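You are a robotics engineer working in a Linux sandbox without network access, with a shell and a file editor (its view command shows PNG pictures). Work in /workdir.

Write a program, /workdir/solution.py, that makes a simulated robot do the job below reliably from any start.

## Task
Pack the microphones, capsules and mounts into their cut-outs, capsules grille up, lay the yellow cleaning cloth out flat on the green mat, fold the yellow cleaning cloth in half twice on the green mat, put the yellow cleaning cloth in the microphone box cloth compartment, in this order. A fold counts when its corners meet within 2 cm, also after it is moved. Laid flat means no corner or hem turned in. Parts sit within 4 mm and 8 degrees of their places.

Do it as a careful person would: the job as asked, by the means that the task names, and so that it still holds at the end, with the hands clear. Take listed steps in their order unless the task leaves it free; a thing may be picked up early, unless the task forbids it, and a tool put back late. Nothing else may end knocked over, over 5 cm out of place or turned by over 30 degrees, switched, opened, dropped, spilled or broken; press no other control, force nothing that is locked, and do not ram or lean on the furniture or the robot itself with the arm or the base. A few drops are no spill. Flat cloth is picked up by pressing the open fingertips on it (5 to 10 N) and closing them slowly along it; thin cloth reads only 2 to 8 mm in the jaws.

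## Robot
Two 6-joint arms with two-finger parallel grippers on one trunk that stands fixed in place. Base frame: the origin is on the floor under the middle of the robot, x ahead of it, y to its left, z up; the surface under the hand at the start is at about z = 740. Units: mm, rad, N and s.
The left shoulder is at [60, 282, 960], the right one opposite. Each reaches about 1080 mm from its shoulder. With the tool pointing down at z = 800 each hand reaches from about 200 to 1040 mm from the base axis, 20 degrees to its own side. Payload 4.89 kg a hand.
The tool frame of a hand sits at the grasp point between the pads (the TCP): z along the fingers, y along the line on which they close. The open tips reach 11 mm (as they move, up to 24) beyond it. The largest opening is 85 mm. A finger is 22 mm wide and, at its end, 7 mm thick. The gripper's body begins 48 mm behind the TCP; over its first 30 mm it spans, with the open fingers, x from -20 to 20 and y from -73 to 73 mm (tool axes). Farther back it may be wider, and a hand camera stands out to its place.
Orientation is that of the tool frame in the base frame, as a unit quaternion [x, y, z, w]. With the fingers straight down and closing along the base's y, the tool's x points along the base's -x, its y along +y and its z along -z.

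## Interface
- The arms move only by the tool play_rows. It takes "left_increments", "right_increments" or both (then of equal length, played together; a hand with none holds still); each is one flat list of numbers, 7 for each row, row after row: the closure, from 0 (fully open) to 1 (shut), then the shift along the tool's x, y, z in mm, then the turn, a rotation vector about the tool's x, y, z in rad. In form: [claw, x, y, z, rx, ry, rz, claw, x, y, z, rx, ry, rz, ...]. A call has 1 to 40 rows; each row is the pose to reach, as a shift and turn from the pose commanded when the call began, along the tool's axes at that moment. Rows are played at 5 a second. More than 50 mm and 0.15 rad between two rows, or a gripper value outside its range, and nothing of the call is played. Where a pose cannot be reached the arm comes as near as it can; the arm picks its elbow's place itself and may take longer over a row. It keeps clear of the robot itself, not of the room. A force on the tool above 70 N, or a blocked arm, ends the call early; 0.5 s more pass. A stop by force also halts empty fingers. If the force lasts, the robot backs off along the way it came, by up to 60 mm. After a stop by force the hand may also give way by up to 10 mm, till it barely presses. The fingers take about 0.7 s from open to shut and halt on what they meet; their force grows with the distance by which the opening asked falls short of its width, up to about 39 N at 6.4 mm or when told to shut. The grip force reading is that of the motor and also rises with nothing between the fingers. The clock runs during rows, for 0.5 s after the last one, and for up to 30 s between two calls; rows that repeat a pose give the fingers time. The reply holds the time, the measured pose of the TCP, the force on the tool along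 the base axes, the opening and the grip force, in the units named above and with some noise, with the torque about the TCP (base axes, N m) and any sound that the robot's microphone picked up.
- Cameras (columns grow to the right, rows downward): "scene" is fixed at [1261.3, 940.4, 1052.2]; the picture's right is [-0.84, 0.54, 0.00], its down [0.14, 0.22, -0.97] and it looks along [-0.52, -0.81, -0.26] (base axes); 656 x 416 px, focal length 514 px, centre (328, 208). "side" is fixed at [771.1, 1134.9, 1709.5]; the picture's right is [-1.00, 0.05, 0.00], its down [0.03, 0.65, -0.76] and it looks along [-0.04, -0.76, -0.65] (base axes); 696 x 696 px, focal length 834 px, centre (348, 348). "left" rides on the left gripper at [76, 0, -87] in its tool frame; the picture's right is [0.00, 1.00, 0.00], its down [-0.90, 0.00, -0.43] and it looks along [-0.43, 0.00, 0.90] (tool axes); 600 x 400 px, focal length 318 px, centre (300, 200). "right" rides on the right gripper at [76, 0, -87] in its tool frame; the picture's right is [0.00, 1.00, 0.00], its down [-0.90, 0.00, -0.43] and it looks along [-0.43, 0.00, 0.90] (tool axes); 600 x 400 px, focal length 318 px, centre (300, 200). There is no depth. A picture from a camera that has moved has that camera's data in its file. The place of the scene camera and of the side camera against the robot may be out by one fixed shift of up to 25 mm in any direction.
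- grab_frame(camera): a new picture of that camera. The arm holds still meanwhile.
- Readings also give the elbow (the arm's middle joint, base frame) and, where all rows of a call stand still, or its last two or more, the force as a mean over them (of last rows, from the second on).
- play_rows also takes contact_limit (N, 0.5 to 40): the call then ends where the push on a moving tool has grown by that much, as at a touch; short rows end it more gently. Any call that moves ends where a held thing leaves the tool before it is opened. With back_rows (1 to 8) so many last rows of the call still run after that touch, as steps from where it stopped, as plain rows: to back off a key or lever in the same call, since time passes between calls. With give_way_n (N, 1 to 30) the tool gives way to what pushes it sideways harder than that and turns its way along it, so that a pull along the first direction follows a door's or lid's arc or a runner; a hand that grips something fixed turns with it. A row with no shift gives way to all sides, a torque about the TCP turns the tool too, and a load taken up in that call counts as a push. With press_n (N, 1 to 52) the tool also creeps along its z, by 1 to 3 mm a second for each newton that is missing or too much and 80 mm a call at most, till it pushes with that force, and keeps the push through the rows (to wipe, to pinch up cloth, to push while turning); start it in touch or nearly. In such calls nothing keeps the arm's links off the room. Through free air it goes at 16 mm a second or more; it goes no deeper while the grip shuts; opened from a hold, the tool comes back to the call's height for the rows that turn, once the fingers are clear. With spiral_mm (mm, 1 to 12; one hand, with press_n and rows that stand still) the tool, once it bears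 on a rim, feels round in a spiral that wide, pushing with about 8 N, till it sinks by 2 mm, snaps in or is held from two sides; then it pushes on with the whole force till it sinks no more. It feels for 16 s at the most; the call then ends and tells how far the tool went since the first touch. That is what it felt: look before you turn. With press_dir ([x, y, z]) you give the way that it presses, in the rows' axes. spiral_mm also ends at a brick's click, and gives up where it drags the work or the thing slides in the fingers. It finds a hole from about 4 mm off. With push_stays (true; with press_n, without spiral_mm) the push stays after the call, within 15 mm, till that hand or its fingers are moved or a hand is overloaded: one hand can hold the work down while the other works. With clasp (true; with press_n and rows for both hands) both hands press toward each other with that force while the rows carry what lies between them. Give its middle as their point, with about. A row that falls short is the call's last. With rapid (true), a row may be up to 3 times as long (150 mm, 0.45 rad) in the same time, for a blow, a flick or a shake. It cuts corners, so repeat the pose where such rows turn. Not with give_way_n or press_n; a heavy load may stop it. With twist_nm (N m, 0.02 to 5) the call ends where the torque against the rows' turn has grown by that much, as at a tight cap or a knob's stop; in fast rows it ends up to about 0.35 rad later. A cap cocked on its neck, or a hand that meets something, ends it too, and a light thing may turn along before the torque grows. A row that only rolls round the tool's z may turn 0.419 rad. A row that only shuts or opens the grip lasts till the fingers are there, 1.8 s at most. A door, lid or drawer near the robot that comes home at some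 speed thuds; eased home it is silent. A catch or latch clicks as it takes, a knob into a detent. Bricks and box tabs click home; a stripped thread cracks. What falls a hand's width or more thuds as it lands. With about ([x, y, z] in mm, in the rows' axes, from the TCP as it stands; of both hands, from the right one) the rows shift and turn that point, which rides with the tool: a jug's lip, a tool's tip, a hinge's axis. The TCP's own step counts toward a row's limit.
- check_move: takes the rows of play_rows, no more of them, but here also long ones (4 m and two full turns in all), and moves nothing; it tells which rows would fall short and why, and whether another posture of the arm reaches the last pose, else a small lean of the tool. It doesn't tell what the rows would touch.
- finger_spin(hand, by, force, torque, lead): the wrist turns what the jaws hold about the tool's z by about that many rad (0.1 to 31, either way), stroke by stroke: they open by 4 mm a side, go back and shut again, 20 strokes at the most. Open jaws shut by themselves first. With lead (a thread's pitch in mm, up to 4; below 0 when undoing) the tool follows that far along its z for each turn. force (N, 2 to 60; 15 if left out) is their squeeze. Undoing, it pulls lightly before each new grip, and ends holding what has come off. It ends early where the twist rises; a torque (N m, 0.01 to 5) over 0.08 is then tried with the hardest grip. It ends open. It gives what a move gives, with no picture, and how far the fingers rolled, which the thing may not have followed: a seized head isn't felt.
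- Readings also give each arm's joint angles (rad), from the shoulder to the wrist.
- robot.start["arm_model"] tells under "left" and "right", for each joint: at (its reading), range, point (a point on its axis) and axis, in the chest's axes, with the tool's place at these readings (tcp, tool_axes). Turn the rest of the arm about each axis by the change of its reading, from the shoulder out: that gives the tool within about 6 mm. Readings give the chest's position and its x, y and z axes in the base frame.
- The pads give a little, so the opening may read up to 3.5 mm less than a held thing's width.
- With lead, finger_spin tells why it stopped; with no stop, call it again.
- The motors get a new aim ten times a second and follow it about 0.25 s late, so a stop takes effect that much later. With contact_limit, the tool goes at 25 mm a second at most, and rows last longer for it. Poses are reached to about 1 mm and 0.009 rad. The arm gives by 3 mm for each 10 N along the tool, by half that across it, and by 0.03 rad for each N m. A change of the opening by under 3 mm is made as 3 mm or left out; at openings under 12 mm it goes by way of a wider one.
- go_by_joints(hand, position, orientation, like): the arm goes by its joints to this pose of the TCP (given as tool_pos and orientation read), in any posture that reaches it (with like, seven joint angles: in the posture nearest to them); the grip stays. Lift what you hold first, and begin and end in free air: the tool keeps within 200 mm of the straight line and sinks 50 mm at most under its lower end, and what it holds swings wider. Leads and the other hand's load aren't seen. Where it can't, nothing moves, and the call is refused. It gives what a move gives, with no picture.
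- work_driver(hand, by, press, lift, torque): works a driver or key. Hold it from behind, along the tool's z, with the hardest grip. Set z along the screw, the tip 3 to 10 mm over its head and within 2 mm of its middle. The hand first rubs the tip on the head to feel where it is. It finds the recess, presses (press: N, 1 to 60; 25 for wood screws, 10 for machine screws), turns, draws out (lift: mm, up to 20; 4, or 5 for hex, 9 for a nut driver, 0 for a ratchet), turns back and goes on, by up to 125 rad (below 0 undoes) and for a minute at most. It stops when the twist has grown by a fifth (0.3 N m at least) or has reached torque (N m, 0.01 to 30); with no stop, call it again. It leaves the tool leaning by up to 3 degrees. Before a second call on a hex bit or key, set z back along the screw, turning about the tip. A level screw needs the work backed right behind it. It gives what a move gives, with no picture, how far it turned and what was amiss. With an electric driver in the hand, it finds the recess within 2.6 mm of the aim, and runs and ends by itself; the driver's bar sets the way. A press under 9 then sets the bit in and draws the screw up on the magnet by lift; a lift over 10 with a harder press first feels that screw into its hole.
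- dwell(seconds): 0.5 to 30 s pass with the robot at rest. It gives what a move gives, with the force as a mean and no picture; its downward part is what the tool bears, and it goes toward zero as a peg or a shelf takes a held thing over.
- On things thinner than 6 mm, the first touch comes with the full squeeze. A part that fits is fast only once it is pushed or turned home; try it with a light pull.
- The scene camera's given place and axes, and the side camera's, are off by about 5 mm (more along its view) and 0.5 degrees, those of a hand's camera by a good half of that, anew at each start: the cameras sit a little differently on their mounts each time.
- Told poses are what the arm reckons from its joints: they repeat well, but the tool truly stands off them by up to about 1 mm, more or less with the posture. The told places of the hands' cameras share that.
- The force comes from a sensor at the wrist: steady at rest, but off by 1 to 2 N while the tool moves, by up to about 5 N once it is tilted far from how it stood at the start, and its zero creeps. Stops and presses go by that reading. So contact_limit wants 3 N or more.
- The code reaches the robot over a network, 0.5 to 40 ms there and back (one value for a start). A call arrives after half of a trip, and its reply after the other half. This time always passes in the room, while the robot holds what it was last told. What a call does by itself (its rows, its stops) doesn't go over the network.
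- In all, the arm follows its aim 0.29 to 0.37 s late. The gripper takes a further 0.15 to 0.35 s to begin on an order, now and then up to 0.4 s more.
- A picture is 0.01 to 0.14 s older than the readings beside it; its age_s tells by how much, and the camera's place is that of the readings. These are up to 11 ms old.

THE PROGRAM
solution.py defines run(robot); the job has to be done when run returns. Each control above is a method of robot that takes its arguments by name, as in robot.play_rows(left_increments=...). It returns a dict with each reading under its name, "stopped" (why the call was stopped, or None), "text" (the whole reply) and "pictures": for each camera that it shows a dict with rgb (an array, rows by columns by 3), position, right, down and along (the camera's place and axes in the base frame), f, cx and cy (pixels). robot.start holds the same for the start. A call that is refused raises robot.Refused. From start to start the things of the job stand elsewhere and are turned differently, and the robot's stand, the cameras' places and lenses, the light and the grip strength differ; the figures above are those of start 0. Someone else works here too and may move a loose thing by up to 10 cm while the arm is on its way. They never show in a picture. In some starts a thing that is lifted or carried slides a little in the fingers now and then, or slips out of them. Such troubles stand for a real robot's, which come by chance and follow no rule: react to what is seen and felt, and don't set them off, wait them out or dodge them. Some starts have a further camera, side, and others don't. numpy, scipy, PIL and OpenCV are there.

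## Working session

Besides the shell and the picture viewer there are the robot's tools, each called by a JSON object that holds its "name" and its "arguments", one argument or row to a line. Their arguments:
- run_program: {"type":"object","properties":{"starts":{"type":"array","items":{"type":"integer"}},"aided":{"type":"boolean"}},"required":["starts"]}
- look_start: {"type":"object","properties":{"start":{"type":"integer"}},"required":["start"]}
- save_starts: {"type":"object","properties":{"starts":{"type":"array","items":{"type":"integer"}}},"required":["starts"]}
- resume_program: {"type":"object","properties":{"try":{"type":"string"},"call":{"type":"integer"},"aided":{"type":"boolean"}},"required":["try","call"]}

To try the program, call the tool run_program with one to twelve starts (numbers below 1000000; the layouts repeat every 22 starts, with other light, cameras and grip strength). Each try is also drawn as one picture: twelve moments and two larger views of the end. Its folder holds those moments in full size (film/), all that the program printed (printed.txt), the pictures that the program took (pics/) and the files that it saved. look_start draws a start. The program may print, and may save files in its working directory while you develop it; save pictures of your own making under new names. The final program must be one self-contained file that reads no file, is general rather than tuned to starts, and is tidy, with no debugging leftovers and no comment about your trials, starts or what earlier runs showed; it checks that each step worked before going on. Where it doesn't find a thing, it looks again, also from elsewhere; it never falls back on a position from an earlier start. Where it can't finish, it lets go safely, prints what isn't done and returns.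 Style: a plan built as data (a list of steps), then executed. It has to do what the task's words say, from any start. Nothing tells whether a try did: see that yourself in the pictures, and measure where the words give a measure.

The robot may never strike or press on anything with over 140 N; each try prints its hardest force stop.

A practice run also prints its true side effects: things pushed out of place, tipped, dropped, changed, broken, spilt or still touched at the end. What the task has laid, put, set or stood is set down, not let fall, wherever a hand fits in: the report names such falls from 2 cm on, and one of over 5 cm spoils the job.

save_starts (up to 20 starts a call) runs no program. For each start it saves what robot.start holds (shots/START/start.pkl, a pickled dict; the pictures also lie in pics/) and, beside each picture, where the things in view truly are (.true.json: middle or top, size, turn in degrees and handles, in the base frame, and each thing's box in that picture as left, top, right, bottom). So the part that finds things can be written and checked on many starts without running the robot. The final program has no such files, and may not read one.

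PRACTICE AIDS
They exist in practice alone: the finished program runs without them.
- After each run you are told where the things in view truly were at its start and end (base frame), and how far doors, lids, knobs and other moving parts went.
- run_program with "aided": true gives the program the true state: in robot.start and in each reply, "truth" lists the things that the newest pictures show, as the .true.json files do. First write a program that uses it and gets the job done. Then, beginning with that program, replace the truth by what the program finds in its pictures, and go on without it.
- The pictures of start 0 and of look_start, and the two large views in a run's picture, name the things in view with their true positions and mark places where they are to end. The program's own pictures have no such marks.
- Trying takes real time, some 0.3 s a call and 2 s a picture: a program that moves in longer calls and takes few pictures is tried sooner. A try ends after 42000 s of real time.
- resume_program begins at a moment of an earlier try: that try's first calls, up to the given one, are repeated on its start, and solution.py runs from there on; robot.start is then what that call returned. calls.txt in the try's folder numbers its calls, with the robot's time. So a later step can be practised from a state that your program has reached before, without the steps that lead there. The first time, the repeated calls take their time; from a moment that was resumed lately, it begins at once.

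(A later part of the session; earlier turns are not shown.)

```bash
cd /workdir && sed -n 28,50p fin/i_fold.py; cat fin/j_plan.py fin/dev.py; cat z2.py; cat fin/d_cloth.py
```

```text
    after that the cloth is slid a little over the table's edge and taken there by its faces.
    """

    corners = None            # of the folded cloth as it was last seen, near right first

    def look(self, oblong):
        square = quadrangle(self.scene.see_cloth(*((360.0, 3.0, np.pi / 2) if oblong else (300.0, 5.0))), self.scene.mat)
        self.corners = np.array([corner.point for corner in square])
        return square

    def check_fold(self, length):
        """Looks whether the folded cloth has this length, and its width and full corners."""
        square = self.look(length > HALF)
        excess = np.array([corner.lengths[0] for corner in square]) - [length, HALF, length, HALF]
        log("MEASURED", excess, [round(corner.gap, 1) for corner in square])
        if excess.max() > 9 or excess.min() < -12 or max(corner.gap for corner in square) > 12:
            raise Halt("the cloth's sides and corners do not meet as they should")

    def fold_once(self):
        """Pinches up the middle line, so that both halves hang down together, and draws them down on their side."""
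        scene, way = self.scene, self.mat_axis(-1)
        corners = [corner.point for corner in quadrangle(scene.last_outline, scene.mat)]
        right, left = (corners[0] + corners[1]) / 2, (corners[2] + corners[3]) / 2


# ---------------------------------------------------------------- the plan

Step = namedtuple("Step", "name action tries back_to", defaults=[3, None])       # after a failure, work goes on at `back_to` or here


def make_plan(scene, packer, flattener, folder):
    packing = [Step(f"pack {kind} {number}", partial(packer.pack, kind, index))
               for kind in ("microphone", "capsule", "mount") for number, index in ((1, 1), (2, 0))]
    flatten = "lay the cloth out flat"
    return [
        Step("find the box", scene.locate_box),
        *packing,
        Step("check the packed parts", packer.check, 3, packing[0].name),
        Step("find the mat", scene.locate_mat),
        Step("slide the box off the mat", packer.park_box),
        Step("find the table's edge", scene.locate_edge),
        Step(flatten, flattener.flatten, 6),
        Step("fold the cloth in half", folder.fold_once, 8, flatten),
        Step("fold it in half again", folder.fold_again, 6, flatten),
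        Step("turn its corners to the front", folder.turn_round, 6, flatten),
        Step("put it in its compartment", folder.stow, 6, flatten),
    ]


def execute(plan, failures, recover):
    """Does the steps in their order, going back where one fails; returns those that are left undone."""
    names, tries, index = [step.name for step in plan], [step.tries for step in plan], 0
    while index < len(plan) and all(tries):
        step = plan[index]
        try:
            log("STEP", step.name)
            step.action()
            index += 1
        except failures as reason:
            print(f"{step.name}: {reason}")
            log("FAILED", step.name, reason)
            tries[index] -= 1
            index = names.index(step.back_to or step.name)
            recover()
    return names[index:]


def run(robot):
    scene = Scene(robot)
    packer, flattener, folder = Packer(scene), Flattener(scene), Folder(scene)

    def let_go():
        if scene.edge is None:
            for hand in HANDS:
                packer.let_go(hand, max(scene.arms[hand].opening, 36.0))
        else:
            folder.set_down()

    tidying = [Step("slide the box back", packer.return_box),
               Step("clear the hands", lambda: scene.go("left", *scene.rest_pose("left")))]
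    undone = [name for plan in (make_plan(scene, packer, flattener, folder), tidying)
              for name in execute(plan, (Halt, robot.Refused), let_go)]
    print("Not done: " + "; ".join(undone) if undone else "All steps are done.")


import pickle, time, traceback
np.set_printoptions(precision=1, suppress=True, linewidth=200, legacy='1.25')
_LOG = open("log.txt", "w")
def log(*a):
    print(*a, file=_LOG, flush=True)
class DevRobot:
    def __init__(s, robot):
        s.r = robot; s.start = dict(robot.start); s.start.setdefault('arm_model', {'left': {'point': [[60, 420, 0]]}, 'right': {'point': [[60, -420, 0]]}}); s.Refused = robot.Refused; s.n = 0; s.truth = robot.start.get("truth"); s.t = 0; s.last = robot.start; s.calls = 0
    def __getattr__(s, name):
        f = getattr(s.r, name)
        def g(**kw):
            r = f(**kw); s.calls += 1
            if r.get("truth"): s.truth = r["truth"]
            if "time" in r:
                rows = max([len(v) // 7 for k, v in kw.items() if k.endswith("_increments")] or [0])
                if r["time"] - s.t < rows / 5 and not r["stopped"]: log("EARLY", r["text"].replace("\n", " | ")[:1500])
                s.t = r["time"]; s.last = r
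                hs = [h for h in HANDS if h + "_increments" in kw]
                log(f"  #{s.calls} t={s.t} n={max([len(kw[h+'_increments'])//7 for h in hs] or [0])}", *[f"{h[0]} {r[h+'_tool_pos']} F{r[h+'_force']} o{r[h+'_opening']} g{r[h+'_grip_force']}" for h in hs], *([r["stopped"][:150]] if r["stopped"] else []), *[f"{k}: {v}" for k, v in r.items() if "sound" in k or "short" in k or "heard" in k])
            if name == "grab_frame":
                s.n += 1
                p = r["pictures"][kw["camera"]]
                d = {k: v for k, v in p.items() if k != "rgb"}
                d.update(png=cv2.imencode(".png", p["rgb"])[1], truth=r.get("truth"), reading={k: v for k, v in s.last.items() if k not in ("pictures", "text", "truth")}, call=s.calls)
                pickle.dump(d, open(f"p{s.n:03d}_{kw['camera']}.pkl", "wb"))
                c = s.thing("yellow cleaning cloth")
                log(f"  #{s.calls} pic p{s.n:03d} {kw['camera']}", *([np.array(c[0]["own_corners"]).astype(int).tolist(), c[0]["lies_open"], c[0]["top_z"]] if c and r.get("truth") else []))
            return r
        return g
    def thing(s, name):
        return [x for x in (s.truth or []) if x["name"] == name]
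WALL = [1e9]
def truth(scene):
    T=scene.rig.robot.thing('yellow cleaning cloth')
    return (within(scene.mat,np.array(T[0]['own_corners'],float)),T[0]['lies_open'],T[0]['top_z']-740) if T else (np.zeros((4,3)),0,0)
def stage(scene,name,outline=None):
    c,o,z=truth(scene)
    d=dict(name=name,pic=scene.rig.robot.n,t=scene.rig.robot.t,true=c.round().tolist(),open=o,top=z,spread=float(np.linalg.norm(c[:,None,:2]-c[:,:2],axis=2).max().round()),spread3=float(np.linalg.norm(c[:,None]-c,axis=2).max().round()))
    if outline is not None:
        q=quadrangle(outline,scene.mat); d.update(area=round(area_of(outline)/292**2,3),quad=[within(scene.mat,k.point)[:2].round().tolist() for k in q],gaps=[round(k.gap,1) for k in q])
    log('STAGE',d)
_see=Scene.see_cloth
def see(scene,height=540.,*a):
    if height>500 and scene.rig.robot.t>WALL[0]: raise KeyboardInterrupt
    o=_see(scene,height,*a); stage(scene,{540:'look',360:'fold1',300:'fold2'}[int(height)],o); return o
Scene.see_cloth=see
_cs=Folder.check_stowed
def cs(f):
    try: _cs(f)
    finally: stage(f.scene,'stowed')
Folder.check_stowed=cs
def peek(f,name,cam='scene'):
    f.rig.picture(cam); c,o,z=truth(f.scene); log('PEEK',name,f.rig.robot.n,c.round().tolist(),'sp',np.linalg.norm(c[:,None]-c,axis=2).max().round(),[within(f.scene.mat,a.tip).round().tolist() for a in f.arms.values()],[f.rig.read(h,'opening') for h in HANDS])
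_fo=Folder.follow
def fo(f,ways,step):
    if step==23.: peek(f,'gripped','left')
    r=_fo(f,ways,step)
    if step==23.: peek(f,'laid','left')
    return r
Folder.follow=fo
_run=run
def main(robot): _run(robot)
def run(robot):
    try: main(DevRobot(robot))
    except KeyboardInterrupt: print('out of time')
    except Exception as e: log(traceback.format_exc()); print('EXC',repr(e)[:100])
def setup(robot,box,mat,err,edge=-214.):
    sc=Scene(robot); sc.errors['left']=np.r_[err[:3],np.radians(err[3:])]; sc.mat=np.r_[mat[:2],np.radians(mat[2])]; sc.box=np.r_[box[:2],np.radians(box[2])]; sc.edge=edge
    sc.packed={(k,i) for k in CUT_OUTS for i in (0,1)}
    return sc
V=[0]; IN=[0]
def both(f,name):
    for h in HANDS: peek(f,name,h)
def carry(f,grips,courses,step):
    if len(grips)<2: return ClothHands.carry(f,grips,courses,step)
    V[0]+=1; IN[0]=20.*(V[0]%2==0); log('VARIANT',IN[0]); both(f,'hang')
    if not ClothHands.carry(f,grips,{h:c[:-1] for h,c in courses.items()},step): return False
    both(f,'near'); inw={'left':-f.mat_axis(1),'right':f.mat_axis(1)}
    if not ClothHands.carry(f,grips,{h:[c[-1]+inw[h]*IN[0]] for h,c in courses.items()},step): return False
    both(f,'down')
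    if IN[0]:
        ClothHands.carry(f,grips,{h:[c[-1]] for h,c in courses.items()},10.); both(f,'out')
    return True
def unpinch(self,grips):
        rows = {}
        for hand, grip in grips.items():
            arm, out, wide = self.arms[hand], heading(grip.hold.line + grip.twist), grip.hold.width + 24
            rows[hand] = [(arm.tip + out * opening / 2 + UP * (edge_drop(arm.axes, opening) - edge_drop(arm.axes)), arm.axes, opening)
                          for opening in [0, 0, 0, 6, 12, 12, *np.arange(18, wide, 6), wide, wide]]
        self.rig.play(rows, press_n=4)
        self.rig.move(step=20, **{hand: [(self.arms[hand].tip + UP * 10,),(self.arms[hand].tip + UP * 30,)] for hand in grips})
        if len(grips)>1: both(self,'open')
        self.rig.move(step=20, **{hand: [(self.arms[hand].tip + UP * 40,)] for hand in grips})
Flattener.carry=carry; Flattener.unpinch=unpinch; Flattener.lies_flat=lambda f,o:False; MOST_SPREADS=9
def main(robot):
    sc=setup(robot,(502.8,21.5,310.2),(845.7,278.3,-45.0),[-1.5,.4,1.3,-.17,.04,-.3]); sc.cloth=sc.on_mat(-20,-115)
    try: Flattener(sc).flatten()
    except Halt: sc.see_cloth()


# ---------------------------------------------------------------- the mat and the cloth

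MAT_HALF = (185.0, 200.0)         # the mat's x points away from the robot, its y to the left
SIDE = 292.0                      # of the square cloth


def find_mat(picture, around):
    """Pose of the mat and the share of its edge that the picture confirms."""
    def pattern(x, y):
        beyond = np.maximum(abs(x) - MAT_HALF[0], abs(y) - MAT_HALF[1])
        return [(beyond < 0) - 3.0 * ((beyond > 0) & (beyond < 30)), -3.0 * (beyond < 0)]

    pose = match(picture, around, 250, 0.0, ("green", "wood"), pattern, 0.2)
    if pose is None:
        return None, 0.0
    outline = np.array(rectangle((0, 0), MAT_HALF, 10, 20, (0, 0), "red"))
    fits = [fit_outline([picture], outline, pose + [0, 0, yaw], (12, 6, 3))[:2] for yaw in (0, np.pi / 2)]
    pose, share = max(fits, key=lambda fit: fit[1])
    return pose + [0, 0, np.pi * (heading(pose[2]) @ at(pose, 0) < 0)], share


def find_front_edge(picture, mat):
    """The mat's x at which the table ends before it, or None."""
    x, y = np.meshgrid(-MAT_HALF[0] - 5 - np.arange(150.0), np.arange(-MAT_HALF[1], MAT_HALF[1], 3.0))
    pixels = project(picture, placed(mat, np.dstack([x, y, 0 * x])))
    rgb = sample(picture["rgb"].astype(np.float32), pixels)
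    rows = (in_sight(picture, pixels) & (rgb[..., 1] - rgb[..., 2] < 0.19 * rgb.sum(2)))[:, :60].all(1)
    if rows.sum() < 15:
        return None
    profile = np.median(rgb[rows], axis=0)
    change = np.linalg.norm(profile[4:] - profile[:-4], axis=1)
    first = np.argmax(change > 0.5 * change.max())
    return x[0, 2 + first + change[first:first + 6].argmax()] if change.max() > 30 else None


def yellow_area(picture, around, half=450.0, height=1.0):
    """The outline of the largest yellow area as points 1 mm apart, and whether all of it is in sight."""
    chart = Chart(picture, np.r_[around[:2], 0.0], half, height, half / 450.0)
    found = blobs(ndimage.binary_opening(chart.shows("yellow"), iterations=2), 1500)
    ground = chart.shows("green", "wood")
    if not found or not ground.any():
        return None, False
    red, green, blue = np.moveaxis(chart.hue, 2, 0)
    pale = chart.seen & (green - blue > np.median((green - blue)[ground]) + 0.05) & (red - green < 0.8 * (green - blue))
    yellow = np.any(found, axis=0)
    mask = blobs(ndimage.binary_closing(pale & ndimage.binary_dilation(yellow, iterations=40), iterations=2) | yellow, 1)[0]
    contour = max(cv2.findContours(mask.astype(np.uint8), cv2.RETR_EXTERNAL, cv2.CHAIN_APPROX_NONE)[0], key=len)
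    points = chart.point(ndimage.gaussian_filter1d(contour[::-1, 0].astype(float), 1.0, axis=0, mode="wrap"))
    way = np.r_[0, np.cumsum(np.linalg.norm(np.diff(points, axis=0), axis=1))]
    points = np.stack([np.interp(np.arange(way[-1]), way, axis) for axis in points.T], 1)
    return points, not (mask & ~ndimage.binary_erosion(chart.seen, iterations=3)).any()


def bare_table(picture, mat, box):
    """A chart round the mat, and its cells on which nothing but the box stands."""
    chart = Chart(picture, mat, 760.0, 0.0, 2.0)
    wood, light, warmth = chart.shows("wood"), chart.rgb.sum(2), cv2.blur(chart.hue[..., 0] - chart.hue[..., 2], (3, 3))
    beside = wood & (clearance(chart.points, box, BOX_HALF) < 100)
    bare = wood & (light > 0.5 * np.median(light[beside])) & (warmth > 0.7 * np.median(warmth[beside]))
    bare |= clearance(chart.points, mat, MAT_HALF) < 8
    solid = placed(box, [(x * BOX_HALF[0], y * BOX_HALF[1], z) for x in (-1, 1) for y in (-1, 1) for z in (0, RIM + 8)])
    hull = cv2.convexHull(chart.cell(on_level(picture, project(picture, solid), TABLE)).round().astype(np.int32))
    hidden = cv2.fillConvexPoly(np.zeros(bare.shape, np.uint8), hull, 1)
    return chart, bare & ~chart.shows("yellow") | ndimage.binary_dilation(hidden, iterations=4)


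Corner = namedtuple("Corner", "point out angle gap hems lengths")


def straight_run(points):
    """A point on, the direction of and the length of the straight line with which these points begin."""
    best = None
    for count in range(20, len(points), 4):
        part = points[5:count]
        middle = part.mean(0)
        along = np.linalg.svd(part - middle, full_matrices=False)[2][0]
        if best and abs((part - middle) @ np.cross(UP, along)).max() > 1.5 + 0.012 * count:
            break
        if count <= 40:
            line = middle, along * np.sign(along @ (part[-1] - part[0]))
        best = (*line, float(count))
    return best


def corners_of(outline):
    """The outline's tips; `gap` tells by how much a tip falls short of the point where its two sides meet."""
    before, after = np.roll(outline, 16, 0) - outline, np.roll(outline, -16, 0) - outline
    bend = np.pi - np.arctan2(np.cross(after, before)[:, 2], (after * before).sum(1)) % (2 * np.pi)
    corners = []
    for index in np.flatnonzero((bend > 0.6) & (bend == ndimage.maximum_filter1d(bend, 25, mode="wrap"))):
        ahead = np.roll(outline, -index, 0)
        (first, one, long_one), (second, other, long_other) = (straight_run(way[:330]) for way in (ahead, ahead[::-1]))
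        meet = first + one * np.cross(second - first, other)[2] / max(np.cross(one, other)[2], 0.2)
        out = unit(np.cross(other - one, UP)) * -1.0
        gap = (meet - ahead[0]) @ out
        point = meet if np.linalg.norm(meet - ahead[0]) < 5 else ahead[0]
        corners.append(Corner(point, out, np.arccos(np.clip(one @ other, -1, 1)), gap, (one, other), (long_one, long_other)))
    return corners


def edge_point(path, distance, sense):
    """The first point of the outline, walked in this sense, that lies so far from its beginning, as a tip that is no corner."""
    index = int(np.argmax(np.linalg.norm(path - path[0], axis=1) > distance))
    along = sense * unit(path[(index + 15) % len(path)] - path[index - 15])
    return Corner(path[index], np.cross(along, UP), np.pi, 0.0, (along, -along), (0.0, 0.0))


def trueness(corner):
    """From 0 to 1: how much the tip looks like a corner of the cloth itself."""
    square = np.exp(-((corner.angle - np.pi / 2) / 0.3) ** 2)
    sharp = np.exp(-(max(corner.gap - 2.0, 0.0) / 3.0) ** 2)
    return square * sharp * np.sqrt(np.minimum(corner.lengths, 80).sum() / 160)


def area_of(outline):
    return abs(np.cross(outline - outline[0], np.roll(outline, 1, 0) - outline[0])[:, 2].sum()) / 2


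def quadrangle(outline, mat):
    """Corners where the sides of an open or folded cloth meet: near right, far right, far left and near left."""
    flat = within(mat, outline)[:, :2]
    rough = cv2.boxPoints(cv2.minAreaRect(np.float32(flat)))
    rough = rough[np.argsort([angle_of(point - rough.mean(0)) for point in rough])]
    lines = []
    for start, end in zip(np.roll(rough, 1, 0), rough):
        length = np.linalg.norm(end - start)
        along, off = ((flat - start) @ axis for axis in (unit(end - start), unit(end - start)[::-1] * [-1, 1]))
        near = flat[(abs(along - length / 2) < length / 2 - 15) & (abs(off) < 45)]
        dx, dy, x, y = cv2.fitLine(np.float32(near if len(near) > 10 else [start, end]), cv2.DIST_HUBER, 1.5, 0.01, 0.01).ravel()
        lines.append(np.cross([x, y, 1.0], [x + dx, y + dy, 1.0]))
    meets = np.cross(lines, np.roll(lines, -1, 0))
    points = placed(mat, np.c_[meets[:, :2] / meets[:, 2:], np.zeros(4)])
    corners = []
    for point, *others in zip(points, np.roll(points, -1, 0), np.roll(points, 1, 0)):
        hems = [unit(other - point) for other in others]
        out = -unit(hems[0] + hems[1])
        corners.append(Corner(point, out, np.arccos(hems[0] @ hems[1]), -((outline - point) @ out).max(),
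                              hems, [np.linalg.norm(other - point) for other in others]))
    return corners
```

```bash
cd /workdir && cat fin/a_motion.py; cat w8.py; cat w7.py; cat w2.py
```

```text
"""Packs a microphone kit, then lays out, folds and stows its cleaning cloth, guided by the hands' cameras."""
import itertools
from collections import namedtuple
from functools import partial

import cv2
import numpy as np
from scipy import ndimage, optimize
from scipy.spatial.transform import Rotation

HANDS = ("left", "right")
UP = np.array([0.0, 0.0, 1.0])
TIP = 24.0            # the shut fingertips end this far beyond the TCP
FULL_OPEN = 85.0
TABLE = 740.0
CAMERA = np.array([76.0, 0.0, -87.0 - TIP])       # from the fingertips, in the tool's axes


class Halt(Exception):
    """A step cannot go on."""


# ---------------------------------------------------------------- geometry and motion

def other_than(hand):
    return HANDS[hand == HANDS[0]]


def unit(v):
    return np.asarray(v, float) / max(np.linalg.norm(v), 1e-9)


def heading(angle):
    return np.array([np.cos(angle), np.sin(angle), 0.0])


def angle_of(v):
    return float(np.arctan2(v[1], v[0]))


def wrap(angle, period=2 * np.pi):
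    return (angle + period / 2) % period - period / 2


def at(point, z):
    return np.array([point[0], point[1], z], float)


def turn(vector):
    return Rotation.from_rotvec(vector).as_matrix()


def tool_down(yaw, lean=0.0):
    """Tool axes with the camera looking toward `yaw`, the fingers leaning that way by `lean`."""
    return turn(UP * yaw) @ turn([0.0, -lean, 0.0]) @ np.diag([-1.0, 1.0, -1.0])


class Arm:
    """Geometry of one arm and the pose and opening that it was last told."""
    UPPER_ARM, FOREARM = 425.0, 392.0
    LONGEST, SHORTEST, ROLL = 806.0, 170.0, 2.9

    def __init__(self, name, start):
        self.name = name
        points = np.array(start["arm_model"][name]["point"], float)
        self.base = points[0] + np.array(start["chest position"], float)
        self.offset = 135.0 * np.sign(points[0][1])
        self.opening = min(start[name + "_opening"], FULL_OPEN)
        self.sync(start)

    def sync(self, reply):
        self.axes = Rotation.from_quat(reply[self.name + "_orientation"]).as_matrix()
        self.tip = np.array(reply[self.name + "_tool_pos"], float) + TIP * self.axes[:, 2]

    def bearing(self, point):
        return angle_of(point - self.base)

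    def wrist(self, tip, axes):
        """The way that the arm points, the way of the wrist's link, and the wrist's place from the shoulder."""
        last = tip - (242.0 + TIP) * axes[:, 2] - self.base
        radius = max(np.hypot(last[0], last[1]), abs(self.offset))
        ahead = heading(angle_of(last) + np.arcsin(self.offset / radius))
        link = unit(np.cross(axes[:, 2], np.cross(UP, ahead)))
        return ahead, link, last - 100.0 * link

    def posture(self, tip, axes):
        """Distance from the shoulder to the wrist, and the roll of the last joint."""
        ahead, link, wrist = self.wrist(tip, axes)
        span = np.hypot(wrist @ ahead, wrist[2])
        return (span if wrist @ ahead > 0 else 0.0), np.arctan2(-link @ axes[:, 1], -link @ axes[:, 0])

    def reaches(self, tip, axes, margin=0.0):
        span, roll = self.posture(tip, axes)
        return self.SHORTEST + margin <= span <= self.LONGEST - margin and abs(roll) <= self.ROLL

    def stretched(self, tip, axes):
        """The axes, leaned along the arm by as little as brings the tip within reach."""
        span = self.posture(tip, axes)[0]
        if self.SHORTEST <= span <= self.LONGEST:
            return axes
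        hinge = np.cross(heading(self.bearing(tip)), UP) * (1.0 if span > self.LONGEST else -1.0)
        best, least = axes, np.inf
        for lean in np.arange(0.01, 1.0, 0.01):
            leaned = turn(hinge * lean) @ axes
            if leaned[2, 2] > -0.55:
                break
            span = self.posture(tip, leaned)[0]
            miss = max(span - self.LONGEST, self.SHORTEST - span)
            if miss < least:
                best, least = leaned, miss
            if miss <= 0:
                break
        return best

    def upright(self, point, yaw, wish=0.0, most=0.5):
        """The lean about the closing line, as near to the wish as may be, that reaches down to this point; or None."""
        for lean in sorted(np.arange(-most, most + 0.01, 0.02), key=lambda lean: abs(lean - wish)):
            if all(self.reaches(point + UP * rise, tool_down(yaw, lean), 3.0) for rise in (0, 30)):
                return lean
        return None

    def body(self, tip, axes, opening):
        """Balls (x, y, z, radius) that stand for the hand with its camera and the arm, with the room that the robot keeps round it."""
        half = opening / 2
        fingers = [(half + 4, -12, 13), (half + 10, -40, 16), (18 + 0.9 * half, -55, 20), (45 + 0.24 * half, -88, 22)]
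        hand = np.array([(0, sign * y, z, radius) for y, z, radius in fingers for sign in (-1, 1)] + [
            (0, 0, -95, 32), (0, 0, -135, 42), (-45, 0, -110, 22), (*CAMERA, 24), (0, 0, -180, 45), (0, 0, -266, 55)], float)
        hand[:, :3] = tip + hand[:, :3] @ axes.T
        ahead, _, wrist = self.wrist(tip, axes)
        end = ahead * (wrist @ ahead) + UP * wrist[2]
        span = np.clip(np.linalg.norm(end), self.SHORTEST, self.LONGEST)
        rise = np.arctan2(end[2], end @ ahead) + np.arccos(
            (self.UPPER_ARM ** 2 + span ** 2 - self.FOREARM ** 2) / (2 * self.UPPER_ARM * span))
        elbow = self.UPPER_ARM * (np.cos(rise) * ahead + np.sin(rise) * UP)
        inward = np.cross(ahead, UP) * self.offset
        links = [(np.r_[[wrist, (wrist + end) / 2], np.linspace(end, elbow, 7)], 52.0),
                 (np.r_[[elbow + inward / 2], inward + np.linspace(elbow, 0 * elbow, 7)], 90.0)]
        return np.concatenate([hand] + [np.c_[self.base + points, np.full(len(points), radius)] for points, radius in links])

    def spelled(self, tip, axes):
        """A pose as tip, lean and yaw; between two of them the roll goes the way round that the last joint allows."""
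        lean = unit(np.cross(-UP, axes[:, 2])) * np.arccos(np.clip(-axes[2, 2], -1.0, 1.0))
        free = self.bearing(tip) + wrap(self.posture(tip, axes)[1])
        return np.r_[tip, lean, free + wrap(angle_of(-(turn(-lean) @ axes)[:, 0]) - free)]


class Rig:
    """Moves the fingertips of one or both hands through waypoints in the base frame."""

    def __init__(self, robot):
        self.robot = robot
        self.reply = robot.start
        self.arms = {name: Arm(name, robot.start) for name in HANDS}

    def read(self, hand, what):
        return self.reply[f"{hand}_{what}"]

    def gap(self, rows):
        """The least distance between the arms in these rows; a hand without rows stands still."""
        one, other = (np.array([arm.body(*pose) for pose in rows.get(hand, [(arm.tip, arm.axes, arm.opening)])])
                      for hand, arm in self.arms.items())
        one, other = one[:, :, None], other[:, None]
        return (np.linalg.norm(one[..., :3] - other[..., :3], axis=-1) - one[..., 3] - other[..., 3]).min()

    def rows(self, ways, step):
        """Rows (tip, axes, opening) for each hand; the hands pass their waypoints together."""
        last = {hand: (self.arms[hand].tip, self.arms[hand].axes, self.arms[hand].opening) for hand in ways}
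        rows = {hand: [last[hand]] for hand in ways}
        for index in range(max(map(len, ways.values()))):
            ends = {}
            for hand, way in ways.items():
                given = tuple(way[min(index, len(way) - 1)]) + (None, None)
                goal = tuple(old if new is None else new for old, new in zip(last[hand], given))
                ends[hand] = [np.r_[self.arms[hand].spelled(*pose[:2]), pose[2]] for pose in (last[hand], goal)]
                last[hand] = goal
            count = max(max(np.linalg.norm((end - start)[:3]) / step, np.linalg.norm((end - start)[3:7]) / 0.14, 1.0)
                        for start, end in ends.values())
            for share in np.linspace(0.0, 1.0, int(np.ceil(count - 1e-6)) + 1)[1:]:
                goals = {}
                for hand, (start, end) in ends.items():
                    mix = start + share * (end - start)
                    goals[hand] = mix[:3], self.arms[hand].stretched(mix[:3], turn(mix[3:6]) @ tool_down(mix[6])), mix[7]
                self.extend(rows, goals)
        return {hand: own[1:] for hand, own in rows.items()}

    @staticmethod
    def extend(rows, goals):
        """Adds each hand's goal to its rows, in as many steps as the robot needs."""
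        starts = {hand: rows[hand][-1] for hand in goals}
        spins = {hand: Rotation.from_matrix(goals[hand][1] @ starts[hand][1].T).as_rotvec() for hand in goals}
        count = int(max(max((np.linalg.norm(goals[hand][0] - starts[hand][0]) + TIP * np.linalg.norm(spin)) / 49.5,
                            np.linalg.norm(spin) / 0.148) for hand, spin in spins.items())) + 1
        for share in np.arange(1, count + 1) / count:
            for hand, (tip, axes, opening) in starts.items():
                rows[hand].append((tip + share * (goals[hand][0] - tip), turn(share * spins[hand]) @ axes,
                                   opening + share * (goals[hand][2] - opening)))

    def play(self, rows, **options):
        """Plays the rows and returns why they were stopped, or None."""
        for first in range(0, max(map(len, rows.values())), 40):
            increments = {}
            for hand, own in rows.items():
                arm, flat = self.arms[hand], []
                for tip, axes, opening in own[first:first + 40]:
                    flat.append(np.clip(1.0 - opening / FULL_OPEN, 0.0, 1.0))
                    flat.extend(arm.axes.T @ (tip - arm.tip - TIP * (axes[:, 2] - arm.axes[:, 2])))
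                    flat.extend(Rotation.from_matrix(arm.axes.T @ axes).as_rotvec())
                increments[hand + "_increments"] = [float(value) for value in flat]
            self.reply = self.robot.play_rows(**increments, **options)
            stopped = self.reply["stopped"]
            for hand, own in rows.items():
                arm = self.arms[hand]
                arm.tip, arm.axes, arm.opening = own[first:first + 40][-1]
                miss = np.linalg.norm(arm.tip - TIP * arm.axes[:, 2] - self.read(hand, "tool_pos"))
                if miss > 15.0 and not stopped:
                    stopped = f"the {hand} hand fell short"
            if stopped or "press_n" in options:
                for hand in rows:
                    self.arms[hand].sync(self.reply)
            if stopped:
                return stopped
        return None

    def move(self, step=45.0, hold=0, options=None, **ways):
        """ways: for each hand a list of (tip, axes, opening); None keeps what was before."""
        rows = self.rows(ways, step)
        if self.gap(rows) < min(-6.0, self.gap({}) - 3.0):
            log("MEET", round(self.gap(rows)), round(self.gap({})))
            return "the arms would meet"
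        return self.play({hand: own + own[-1:] * hold for hand, own in rows.items()}, **(options or {}))

    def picture(self, camera):
        return self.robot.grab_frame(camera=camera)["pictures"][camera]
from u1 import *
err=np.r_[-1.5,.4,1.3,np.radians([-.17,.04,-.3])]; mat=np.r_[845.7,278.3,np.radians(-45)]
a,b=(F.remounted(load(f'runs/046_start2283/p00{k}_left.pkl'),err) for k in(2,5)); a['opening']=85
o,_=F.yellow_area(a,F.placed(mat,[-90,-115,0]),height=3.)
q=F.quadrangle(o,mat); c=q[2].point; print(F.within(mat,c))
for shift in ([0,0,0],[7,9,0],[-8,5,0],[10,-12,0]):
  oo=o+shift; cc=c+shift
  n=np.cross(np.roll(oo,-4,0)-np.roll(oo,4,0),F.UP); n/=np.linalg.norm(n,axis=1,keepdims=True)
  n*=np.sign(((oo-oo.mean(0))*n).sum())
  d=np.linalg.norm(oo-cc,axis=1); k=np.flatnonzero((d>14)&(d<100))[::6]
  out=np.array([(*(oo[i]-cc)[:2],*n[i,:2],3,3,*F.SHADES['less red']) for i in k])
  pose,share,_=F.fit_outline([b],out,np.r_[cc[:2],0.],(20,8,4,3)); print(len(k),share,(F.within(mat,F.at(pose,740))-F.within(mat,c))[:2],np.degrees(pose[2]))
n=np.cross(np.roll(o,-4,0)-np.roll(o,4,0),F.UP); print(((o-o.mean(0))*n).sum())
from w5 import *
rows=[]
for d in D:
    o=d['outline']; A=F.area_of(o)/292**2
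    if A<.995: continue
    q=d['q']; tips=np.array([o[((o-k.point)@k.out).argmax()] for k in q])
    es=fitsq(tips,293); L=np.linalg.norm(tips-np.roll(tips,-1,0),axis=1)
    # bluntness: width of the outline 6 mm behind the tip
    bl=[np.ptp(o[(o-t)@k.out>-6]@np.cross(F.UP,k.out)) for t,k in zip(tips,q)]
    # largest dent of the outline from its hull
    hull=cv2.convexHull(np.float32(o[:,:2])); dent=max(cv2.pointPolygonTest(hull,tuple(map(float,p[:2])),True) for p in o[::3])
    rows.append((d['e'].max(),f"{d['run']} {d['s']} {d['pic']} e {d['e']} A {A:.3f} es {es} L {L} bl {np.array(bl)} dent {dent:.0f} g {max(k.gap for k in q):.0f} Lq {min(k.lengths[0] for k in q):.0f}",A,es.max(),L.min(),max(bl),max(k.gap for k in q),min(k.lengths[0] for k in q),dent))
rows.sort()
for r in rows: 
    if r[6]<12.5: print(r[1])
import sys,glob,re,ast,numpy as np
np.set_printoptions(precision=0,suppress=True,linewidth=220,legacy='1.25')
for run in sys.argv[1:]:
  for d in sorted(glob.glob(f'/workdir/runs/{run}_*')):
    L=open(d+'/log.txt').read().split('\n'); last=None
    for i,l in enumerate(L):
        if l.startswith('STAGE'): last=eval(l[6:],{'np':np})
        if l.startswith('STEP fold the cloth in half') or l.startswith('STEP fold it in'):
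            c=np.array(last['true']); q=np.array(last['quad'])
            if 'the cloth' in l:
                order=[np.linalg.norm(c[:,:2]-p,axis=1).argmin() for p in q]; c=c[order]
                print(d[-4:],'p%d'%last['pic'],'FLAT true sides',np.linalg.norm(c[:,:2]-np.roll(c[:,:2],-1,0),axis=1),'z',c[:,2],'seen',np.linalg.norm(q-np.roll(q,-1,0),axis=1),'gaps',np.array(last['gaps']),'off',np.linalg.norm(c[:,:2]-q,axis=1),'A',last['area'],last['open'],last['top'])
                nxt=next((eval(m[6:],{'np':np}) for m in L[i:] if m.startswith('STAGE')),None)
                if nxt and nxt['name']=='fold1':
                    t=np.array(nxt['true'])[order]; print('       fold1 near R-L',t[0]-t[3],'far R-L',t[1]-t[2],'z',t[:,2],next((m for m in L[i:] if m.startswith('MEASURED')),''))
            else:
                out=[]
                for m in L[i:]:
                    if m.startswith('STEP put') or m.startswith('FAILED'): break
                    if m.startswith('STAGE'): s=eval(m[6:],{'np':np}); out.append((s['name'],np.array(s['true'])[order]))
                    if m.startswith('PEEK'): out.append((m.split()[1],np.array(ast.literal_eval(m[m.index('[['):m.index(']]')+2]))[order]))
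                print('       far:',*[f'{n[:5]} {c[1]}' for n,c in out]); 
                if out and out[-1][0]=='fold2': c=out[-1][1]; print('       fold2',*(c-[*c[1,:2],0]),'sp',np.linalg.norm(c[:,None]-c,axis=2).max().round())
```

```bash
cd /workdir && cat fin/b_vision.py fin/e_scene.py
```

```text
# ---------------------------------------------------------------- pictures

def project(picture, points):
    """Pixels at which the picture shows these points."""
    rel = np.asarray(points, float) - picture["position"]
    depth = np.maximum(rel @ picture["along"], 1e-3)
    return np.stack([picture["cx"] + picture["f"] * (rel @ picture["right"]) / depth,
                     picture["cy"] + picture["f"] * (rel @ picture["down"]) / depth], -1) - 0.5


def rays(picture, pixels):
    pixels = np.asarray(pixels, float) + 0.5
    return (picture["along"] + (pixels[..., :1] - picture["cx"]) / picture["f"] * picture["right"]
            + (pixels[..., 1:] - picture["cy"]) / picture["f"] * picture["down"])


def on_level(picture, pixels, z):
    """Where the rays through these pixels meet the level z."""
    ray = rays(picture, pixels)
    return picture["position"] + ray * ((z - picture["position"][2]) / np.minimum(ray[..., 2:], -1e-3))


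def remounted(picture, error):
    """The picture with its camera shifted and turned by this error of its mount."""
    axes = np.c_[picture["right"], picture["down"], picture["along"]]
    right, down, along = (axes @ turn(error[3:])).T
    return dict(picture, position=picture["position"] + axes @ error[:3], right=right, down=down, along=along)


def sample(image, pixels):
    pixels = np.asarray(pixels, np.float32)
    return cv2.remap(image, pixels[..., 0], pixels[..., 1], cv2.INTER_LINEAR, borderMode=cv2.BORDER_REPLICATE)


def in_sight(picture, pixels, border=2.0):
    """Which of these pixels lie in the picture and are not hidden by the fingers."""
    height, width = picture["rgb"].shape[:2]
    column, row = pixels[..., 0], pixels[..., 1]
    inside = (column > border) & (column < width - 1 - border) & (row > border) & (row < height - 1 - border)
    side, down = (column - picture["cx"]) / picture["f"], (row - picture["cy"]) / picture["f"]
    if picture.get("opening", FULL_OPEN) < FULL_OPEN - 1:
        return inside & (down < 0.04)
    return inside & ((down < 0.125) | (abs(side) < 0.31))


def placed(pose, points):
    """Base-frame points from points given in the frame of a pose (x, y, yaw) on the table."""
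    return np.asarray(points, float) @ turn(UP * pose[2]).T + at(pose, TABLE)


def within(pose, points):
    return (np.asarray(points, float) - at(pose, TABLE)) @ turn(UP * pose[2])


class Chart:
    """A picture redrawn as seen from straight above, true to scale at one height over the table."""

    def __init__(self, picture, pose, half, height=0.0, scale=2.0):
        self.pose, self.half, self.height, self.scale = pose, half, height, scale
        count = int(round(2 * half / scale)) + 1
        self.points = self.point(np.dstack(np.meshgrid(np.arange(count), np.arange(count))))
        pixels = project(picture, self.points)
        self.seen = in_sight(picture, pixels)
        self.rgb = sample(picture["rgb"].astype(np.float32), pixels)
        self.hue = self.rgb / (self.rgb.sum(2, keepdims=True) + 10.0)

    def point(self, cells):
        flat = np.asarray(cells, float) * self.scale - self.half
        return placed(self.pose, np.concatenate([flat, np.full_like(flat[..., :1], self.height)], -1))

    def cell(self, points):
        return (within(self.pose, points)[..., :2] + self.half) / self.scale

    def shows(self, *colours):
        red, green, blue = np.moveaxis(self.hue, 2, 0)
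        masks = {
            "blue": (blue - red > 0.09) & (blue - green > 0.03),
            "green": (green - red > 0.05) & (green - blue > 0.04),
            "yellow": (green - blue > 0.19) & (red > green),
            "brass": (green - blue > np.maximum(0.13, 0.07 + 0.8 * (red - green))) & (red > green),
            "wood": (red - blue > 0.09) & (green - blue > 0.025) & (green - blue < 0.17) & (red - green < 0.17),
            "grey": (abs(red - blue) < 0.08) & (abs(green - (red + blue) / 2) < 0.03),
        }
        return self.seen & np.any([masks[colour] for colour in colours], axis=0)


def match(picture, around, half, height, colours, pattern, least):
    """The pose round this point at which the pattern's weights, one layer for each colour, suit the picture best."""
    scale, reach = 5.0, 56
    chart = Chart(picture, np.r_[around[:2], 0.0], half + scale * reach, height, scale)
    layers = [chart.shows(*colour.split()).astype(np.float32) for colour in colours]
    grid = np.dstack(np.meshgrid(*[np.arange(-reach, reach + 1) * scale] * 2))
    best, pose = least, None
    for yaw in np.radians(np.arange(0, 360, 4)):
        weights = np.float32(pattern(*np.moveaxis(grid @ turn(UP * yaw)[:2, :2], 2, 0)))
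        score = sum(cv2.matchTemplate(layer, weight, cv2.TM_CCORR) for layer, weight in zip(layers, weights))
        _, top, _, cell = cv2.minMaxLoc(score / np.maximum(weights, 0).sum())
        if top > best:
            best, pose = top, np.r_[chart.point(np.add(cell, reach))[:2], yaw]
    return pose


def blobs(mask, least):
    """The connected parts of the mask with at least so many cells, largest first."""
    labels, _ = ndimage.label(mask)
    sizes = np.bincount(labels.ravel())[1:]
    return [labels == index + 1 for index in np.argsort(-sizes) if sizes[index] >= least]


# ---------------------------------------------------------------- outlines

SHADES = {"red": (1, 0, 0), "less red": (-1, 0, 0), "blue": (0, 0, 1), "warm": (0.5, 0, -0.5), "cool": (-0.7, 0, 0.7)}


def side(start, end, count, heights, shade):
    """Points of a straight edge with the outside to its right.

    Each is (x, y, normal x, normal y, height seen from outside, height seen from inside, shade),
    where the shade is the mix of colours that is stronger on the outside.
    """
    normal = np.cross(unit(at(np.subtract(end, start), 0)), UP)[:2]
    return [(*point, *normal, *heights, *SHADES[shade]) for point in np.linspace(start, end, count)]


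def rectangle(middle, half, inset, spacing, heights, shade):
    points = []
    for quarter in range(4):
        out, along = heading(quarter * np.pi / 2)[:2], heading((quarter + 1) * np.pi / 2)[:2]
        reach = abs(along) @ half - inset
        centre = np.add(middle, out * (abs(out) @ half))
        count = int(np.clip(2 * reach / spacing, 5, 12))
        points += side(centre - along * reach, centre + along * reach, count, heights, shade)
    return points


def circle(middle, radius, heights, shade, sense=1.0):
    normals = [heading(angle)[:2] for angle in np.arange(16) * np.pi / 8]
    return [(*(middle + radius * n), *(sense * n), *heights, *SHADES[shade]) for n in normals]


def find_edges(picture, outline, pose, reach):
    """For each point of the outline, the strongest fitting edge within `reach` pixels."""
    normals = np.c_[outline[:, 2:4], np.zeros(len(outline))]
    outside = ((within(pose, picture["position"])[:2] - outline[:, :2]) * outline[:, 2:4]).sum(1) > 0
    points = np.c_[outline[:, :2], np.where(outside, outline[:, 4], outline[:, 5])]
    pixels = project(picture, placed(pose, points))
    along = project(picture, placed(pose, points + np.cross(UP, normals))) - pixels
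    along /= np.linalg.norm(along, axis=1, keepdims=True)
    across = along[:, ::-1] * [-1, 1]
    across *= np.sign(((project(picture, placed(pose, points + normals)) - pixels) * across).sum(1))[:, None]
    offsets = np.arange(-reach - 1, reach + 1.01, 0.5)
    line = pixels[:, None] + offsets[:, None] * across[:, None]
    rgb = picture["rgb"].astype(np.float32)
    colours = sum(sample(rgb, line + shift * along[:, None]) for shift in (-1.5, 0, 1.5)) / 3
    profile = (colours * outline[:, None, 6:]).sum(2)
    rise = profile[:, 2:] - profile[:, :-2]
    peak = np.clip(rise.argmax(1), 1, rise.shape[1] - 2)
    before, top, after = (rise[np.arange(len(peak)), peak + shift] for shift in (-1, 0, 1))
    offset = offsets[peak + 1] + 0.25 * (before - after) / np.minimum(before - 2 * top + after, -1e-6)
    visible = in_sight(picture, pixels, reach + 3)
    found = visible & (top >= np.maximum(np.maximum(before, after), 0.045 * colours.mean((1, 2)) + 0.5))
    return points[found], (pixels + offset[:, None] * across)[found], across[found], visible.sum()


def tamed(misses):
    """Residuals in which the outliers count for little."""
    return np.sign(misses) * np.sqrt(np.log1p(misses ** 2))


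def fit_outline(pictures, outline, pose, reaches=(6, 3, 2), calibrate=False):
    """Pose of an outline that suits the pictures, the share of it confirmed, and the camera's error."""
    spread = np.array([20, 20, 0.3] + [2.0, 2.0, 4.0, 0.003, 0.003, 0.003] * calibrate)
    guess = np.r_[pose[:3], np.zeros(6 * calibrate)]
    value = guess

    def views(value):
        return [remounted(picture, value[3:]) for picture in pictures] if calibrate else pictures

    def misses(value, edges):
        return np.concatenate([((project(view, placed(value, points)) - pixels) * across).sum(1)
                               for view, (points, pixels, across, _) in zip(views(value), edges)])

    for reach in reaches:
        edges = [find_edges(view, outline, value, reach) for view in views(value)]
        value = optimize.least_squares(lambda v: np.r_[tamed(misses(v, edges) / (0.2 * reach)), (v - guess) / spread],
                                       value, x_scale=spread).x
    share = (abs(misses(value, edges)) < 1.0).sum() / max(sum(edge[3] for edge in edges), 12)
    return value[:3], share, value[3:]


# ---------------------------------------------------------------- looking

HOVER = 78.0                      # the open fingertips over the table, for a close look into the box


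def must(stopped):
    if stopped:
        raise Halt(stopped)


class Scene:
    """Takes the hands' cameras round, and keeps where the box, the mat and the cloth were last seen."""

    def __init__(self, robot):
        self.rig = Rig(robot)
        self.arms = self.rig.arms
        self.errors = {}
        self.packed = set()
        self.box = self.mat = self.edge = self.cloth = self.last_outline = None

    def on_mat(self, x, y, z=0.0):
        return placed(self.mat, [x, y, z])

    def rest_pose(self, hand):
        base = self.arms[hand].base
        return at(base + [340.0, -0.1 * base[1], 0.0], TABLE + 300), tool_down(0.0), FULL_OPEN

    def make_room(self):
        """Moves the hands apart, the way that leaves the most room between the arms."""
        shifts = [{hand: [(arm.tip + sign * 70 * heading(angle) + 30 * UP, arm.axes, arm.opening)]
                   for sign, (hand, arm) in zip((1, -1), self.arms.items())} for angle in np.arange(12) * np.pi / 6]
        for shift in sorted(shifts, key=self.rig.gap, reverse=True)[:3]:
            if not self.rig.move(**shift):
                return

    def travel(self, hand, tip, axes, opening):
        """Through free air to this pose, while the other hand goes to rest; tells whether it got there."""
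        def move(names):
            ways = {}
            for name in names:
                arm, goal = self.arms[name], (tip, axes, opening) if name == hand else self.rest_pose(name)
                if name == hand or np.linalg.norm(goal[0] - arm.tip) > 10:
                    ways[name] = [(at(arm.tip, max(min(goal[0][2], TABLE + 110), arm.tip[2])),), goal]
            return ways and self.rig.move(hold=2, **ways)

        for least in (50, 150):
            if self.rig.gap({}) < least:
                self.make_room()
            for order in ([HANDS], [[other_than(hand)], [hand]], [[hand], [other_than(hand)]]):
                if not any(map(move, order)):
                    self.arms[hand].sync(self.rig.reply)
                    return True
        return False

    def go(self, hand, tip, axes, opening=FULL_OPEN):
        if not self.travel(hand, tip, axes, opening):
            raise Halt(f"the {hand} hand is held up on its way")

    def picture(self, hand):
        picture = dict(self.rig.picture(hand), opening=self.arms[hand].opening)
        return remounted(picture, self.errors.get(hand, np.zeros(6)))

    def look(self, hand, target, height, yaw=None):
        """A picture from so high over the table, with the target in the middle of the free view."""
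        arm = self.arms[hand]
        bearing = arm.bearing(at(target, 0))
        views = []
        for lean, lower in itertools.product(np.arange(-0.3, 0.61, 0.03), (0, 40, 80, 120, 200)):
            axes = turn(np.cross(heading(bearing), UP) * lean) @ tool_down(bearing if yaw is None else yaw, -0.1)
            ray = axes @ unit([-0.215, 0.0, 1.0])
            tip = at(target, TABLE) + ray * max(height - lower, 200) / ray[2] - axes @ CAMERA
            views.append((abs(lean) + lower / 250 + 9 * (not arm.reaches(tip, axes, 8.0)), tip, axes))
        _, tip, axes = min(views, key=lambda view: view[0])
        self.go(hand, tip, axes)
        return self.picture(hand)

    def scan(self):
        """Pictures of the table from high up near the robot, one after the other."""
        for hand, yaw, lean in [("left", -0.4, 0.15), ("right", 0.3, 0.15), ("left", 0.4, 0.15),
                                ("right", -0.4, 0.15), ("left", -1.2, -0.2), ("left", 1.2, -0.2)]:
            self.go(hand, at(self.arms[hand].base * [1, 0.55, 1] + [440.0, 0, 0], TABLE + 430), tool_down(yaw, lean))
            yield self.picture(hand)

    def nearer_hand(self, point):
        return min(HANDS, key=lambda hand: np.linalg.norm(point[:2] - self.arms[hand].base[:2]) - 120 * (hand == "left"))

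    def locate_box(self):
        for picture in self.scan():
            rough = find_box(picture, [650, 0], 600)
            if rough is None:
                continue
            near = self.look(self.nearer_hand(rough), rough, 400)
            rough = find_box(near, rough, 150)
            if rough is not None:
                box, share, _ = fit_outline([near], box_outline(self.packed), rough, (8, 4, 2))
                log("box", box, share)
                if share > 0.5:
                    self.box = box
                    return self.calibrate(self.nearer_hand(box))
        raise Halt("the box is not to be seen")

    def calibrate(self, hand):
        """Finds, once, how the hand's camera truly sits, from views of the box with the hand turned and shifted."""
        if hand in self.errors:
            return
        arm, spot = self.arms[hand], placed(self.box, [0, -70, HOVER])
        ahead = heading(arm.bearing(spot))
        while arm.posture(spot, tool_down(0.0))[0] > arm.LONGEST - 25:
            spot = spot - 10 * ahead
        aside, pictures = 80 * np.cross(UP, ahead), []
        for shift, yaw in [(0, -1.7), (aside + 60 * UP, 0), (0, 0), (60 * UP - aside, 0), (0, 1.7)]:
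            self.go(hand, spot + shift, tool_down(angle_of(ahead) + yaw))
            pictures.append(self.picture(hand))
        box, share, error = fit_outline(pictures, box_outline(self.packed), self.box, (14, 7, 3, 2), True)
        log("calib", hand, box[:2], np.degrees(box[2]).round(2), round(share, 2), error[:3], np.degrees(error[3:]).round(2).tolist())
        if share < 0.62:
            raise Halt("the views of the box do not agree")
        self.box, self.errors[hand] = box, error

    def track_box(self, picture):
        """Updates the box's pose; False if the picture does not show it where it was."""
        box, share, _ = fit_outline([picture], box_outline(self.packed), self.box, (5, 3, 2))
        log("track", (box - self.box)[:2], np.degrees(box[2] - self.box[2]).round(2), round(share, 2))
        if share > 0.4:
            self.box = box
        return share > 0.4

    def inspect(self, attempt=0):
        """A picture of the whole box; each further attempt looks from elsewhere."""
        for _ in range(3):
            hand = min(self.errors, key=lambda name: np.linalg.norm(self.arms[name].base[:2] - self.box[:2]))
            bearing = self.arms[hand].bearing(at(self.box, 0))
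            spot = placed(self.box, [0, (0, -70, 70)[attempt % 3], 0])
            picture = self.look(hand, spot, 375 + 40 * (attempt % 2), bearing + wrap(self.box[2] - bearing, np.pi))
            if self.track_box(picture):
                return picture
            self.locate_box()
        raise Halt("the box is not where it seemed to be")

    def locate_mat(self):
        if "left" not in self.errors:
            self.inspect()
            self.calibrate("left")
        for picture in self.scan():
            chart = Chart(picture, np.array([650.0, 0, 0]), 700.0, 0.0, 5.0)
            for green in blobs(chart.shows("green"), 400)[:1]:
                around = chart.points[green].mean(0)
                mat, share = find_mat(self.look("left", around, 560), around)
                log("mat", mat, share)
                if share > 0.45:
                    self.mat = mat
                    return
        raise Halt("the mat is not to be seen")

    def locate_edge(self):
        for y, quarter in ((-50, 1), (60, 1), (-100, -1), (0, 2)):
            self.edge = find_front_edge(self.look("left", self.on_mat(-60, y), 360, self.mat[2] + quarter * np.pi / 2), self.mat)
            log("edge", self.edge)
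            if self.edge is not None:
                return
        raise Halt("the table's edge is not to be seen")

    def see_cloth(self, height=540.0, level=1.0, swing=0.0):
        """The outline of the whole cloth, whose edge lies at this level, seen from so high above."""
        around = self.on_mat(0, 100) if self.cloth is None else self.cloth
        elsewhere = itertools.cycle([self.on_mat(0, 300), self.on_mat(200, 0), self.on_mat(-100, -200), at(self.box, TABLE)])
        for attempt in range(9):
            yaw = self.mat[2] + swing + (0.0, 0.7, -0.5)[attempt % 3]
            picture = self.look("left", around - height / 22 * heading(yaw), min(height + 35 * attempt, 680), yaw)
            outline, whole = yellow_area(picture, around, height=level)
            if outline is None:
                around, height = next(elsewhere), max(height, 540.0)
                continue
            self.cloth = (outline.min(0) + outline.max(0)) / 2
            if whole and np.linalg.norm(self.cloth - around) < 120:
                self.last_outline = outline
                return outline
            around = self.cloth
        raise Halt("the cloth is not to be seen")
```

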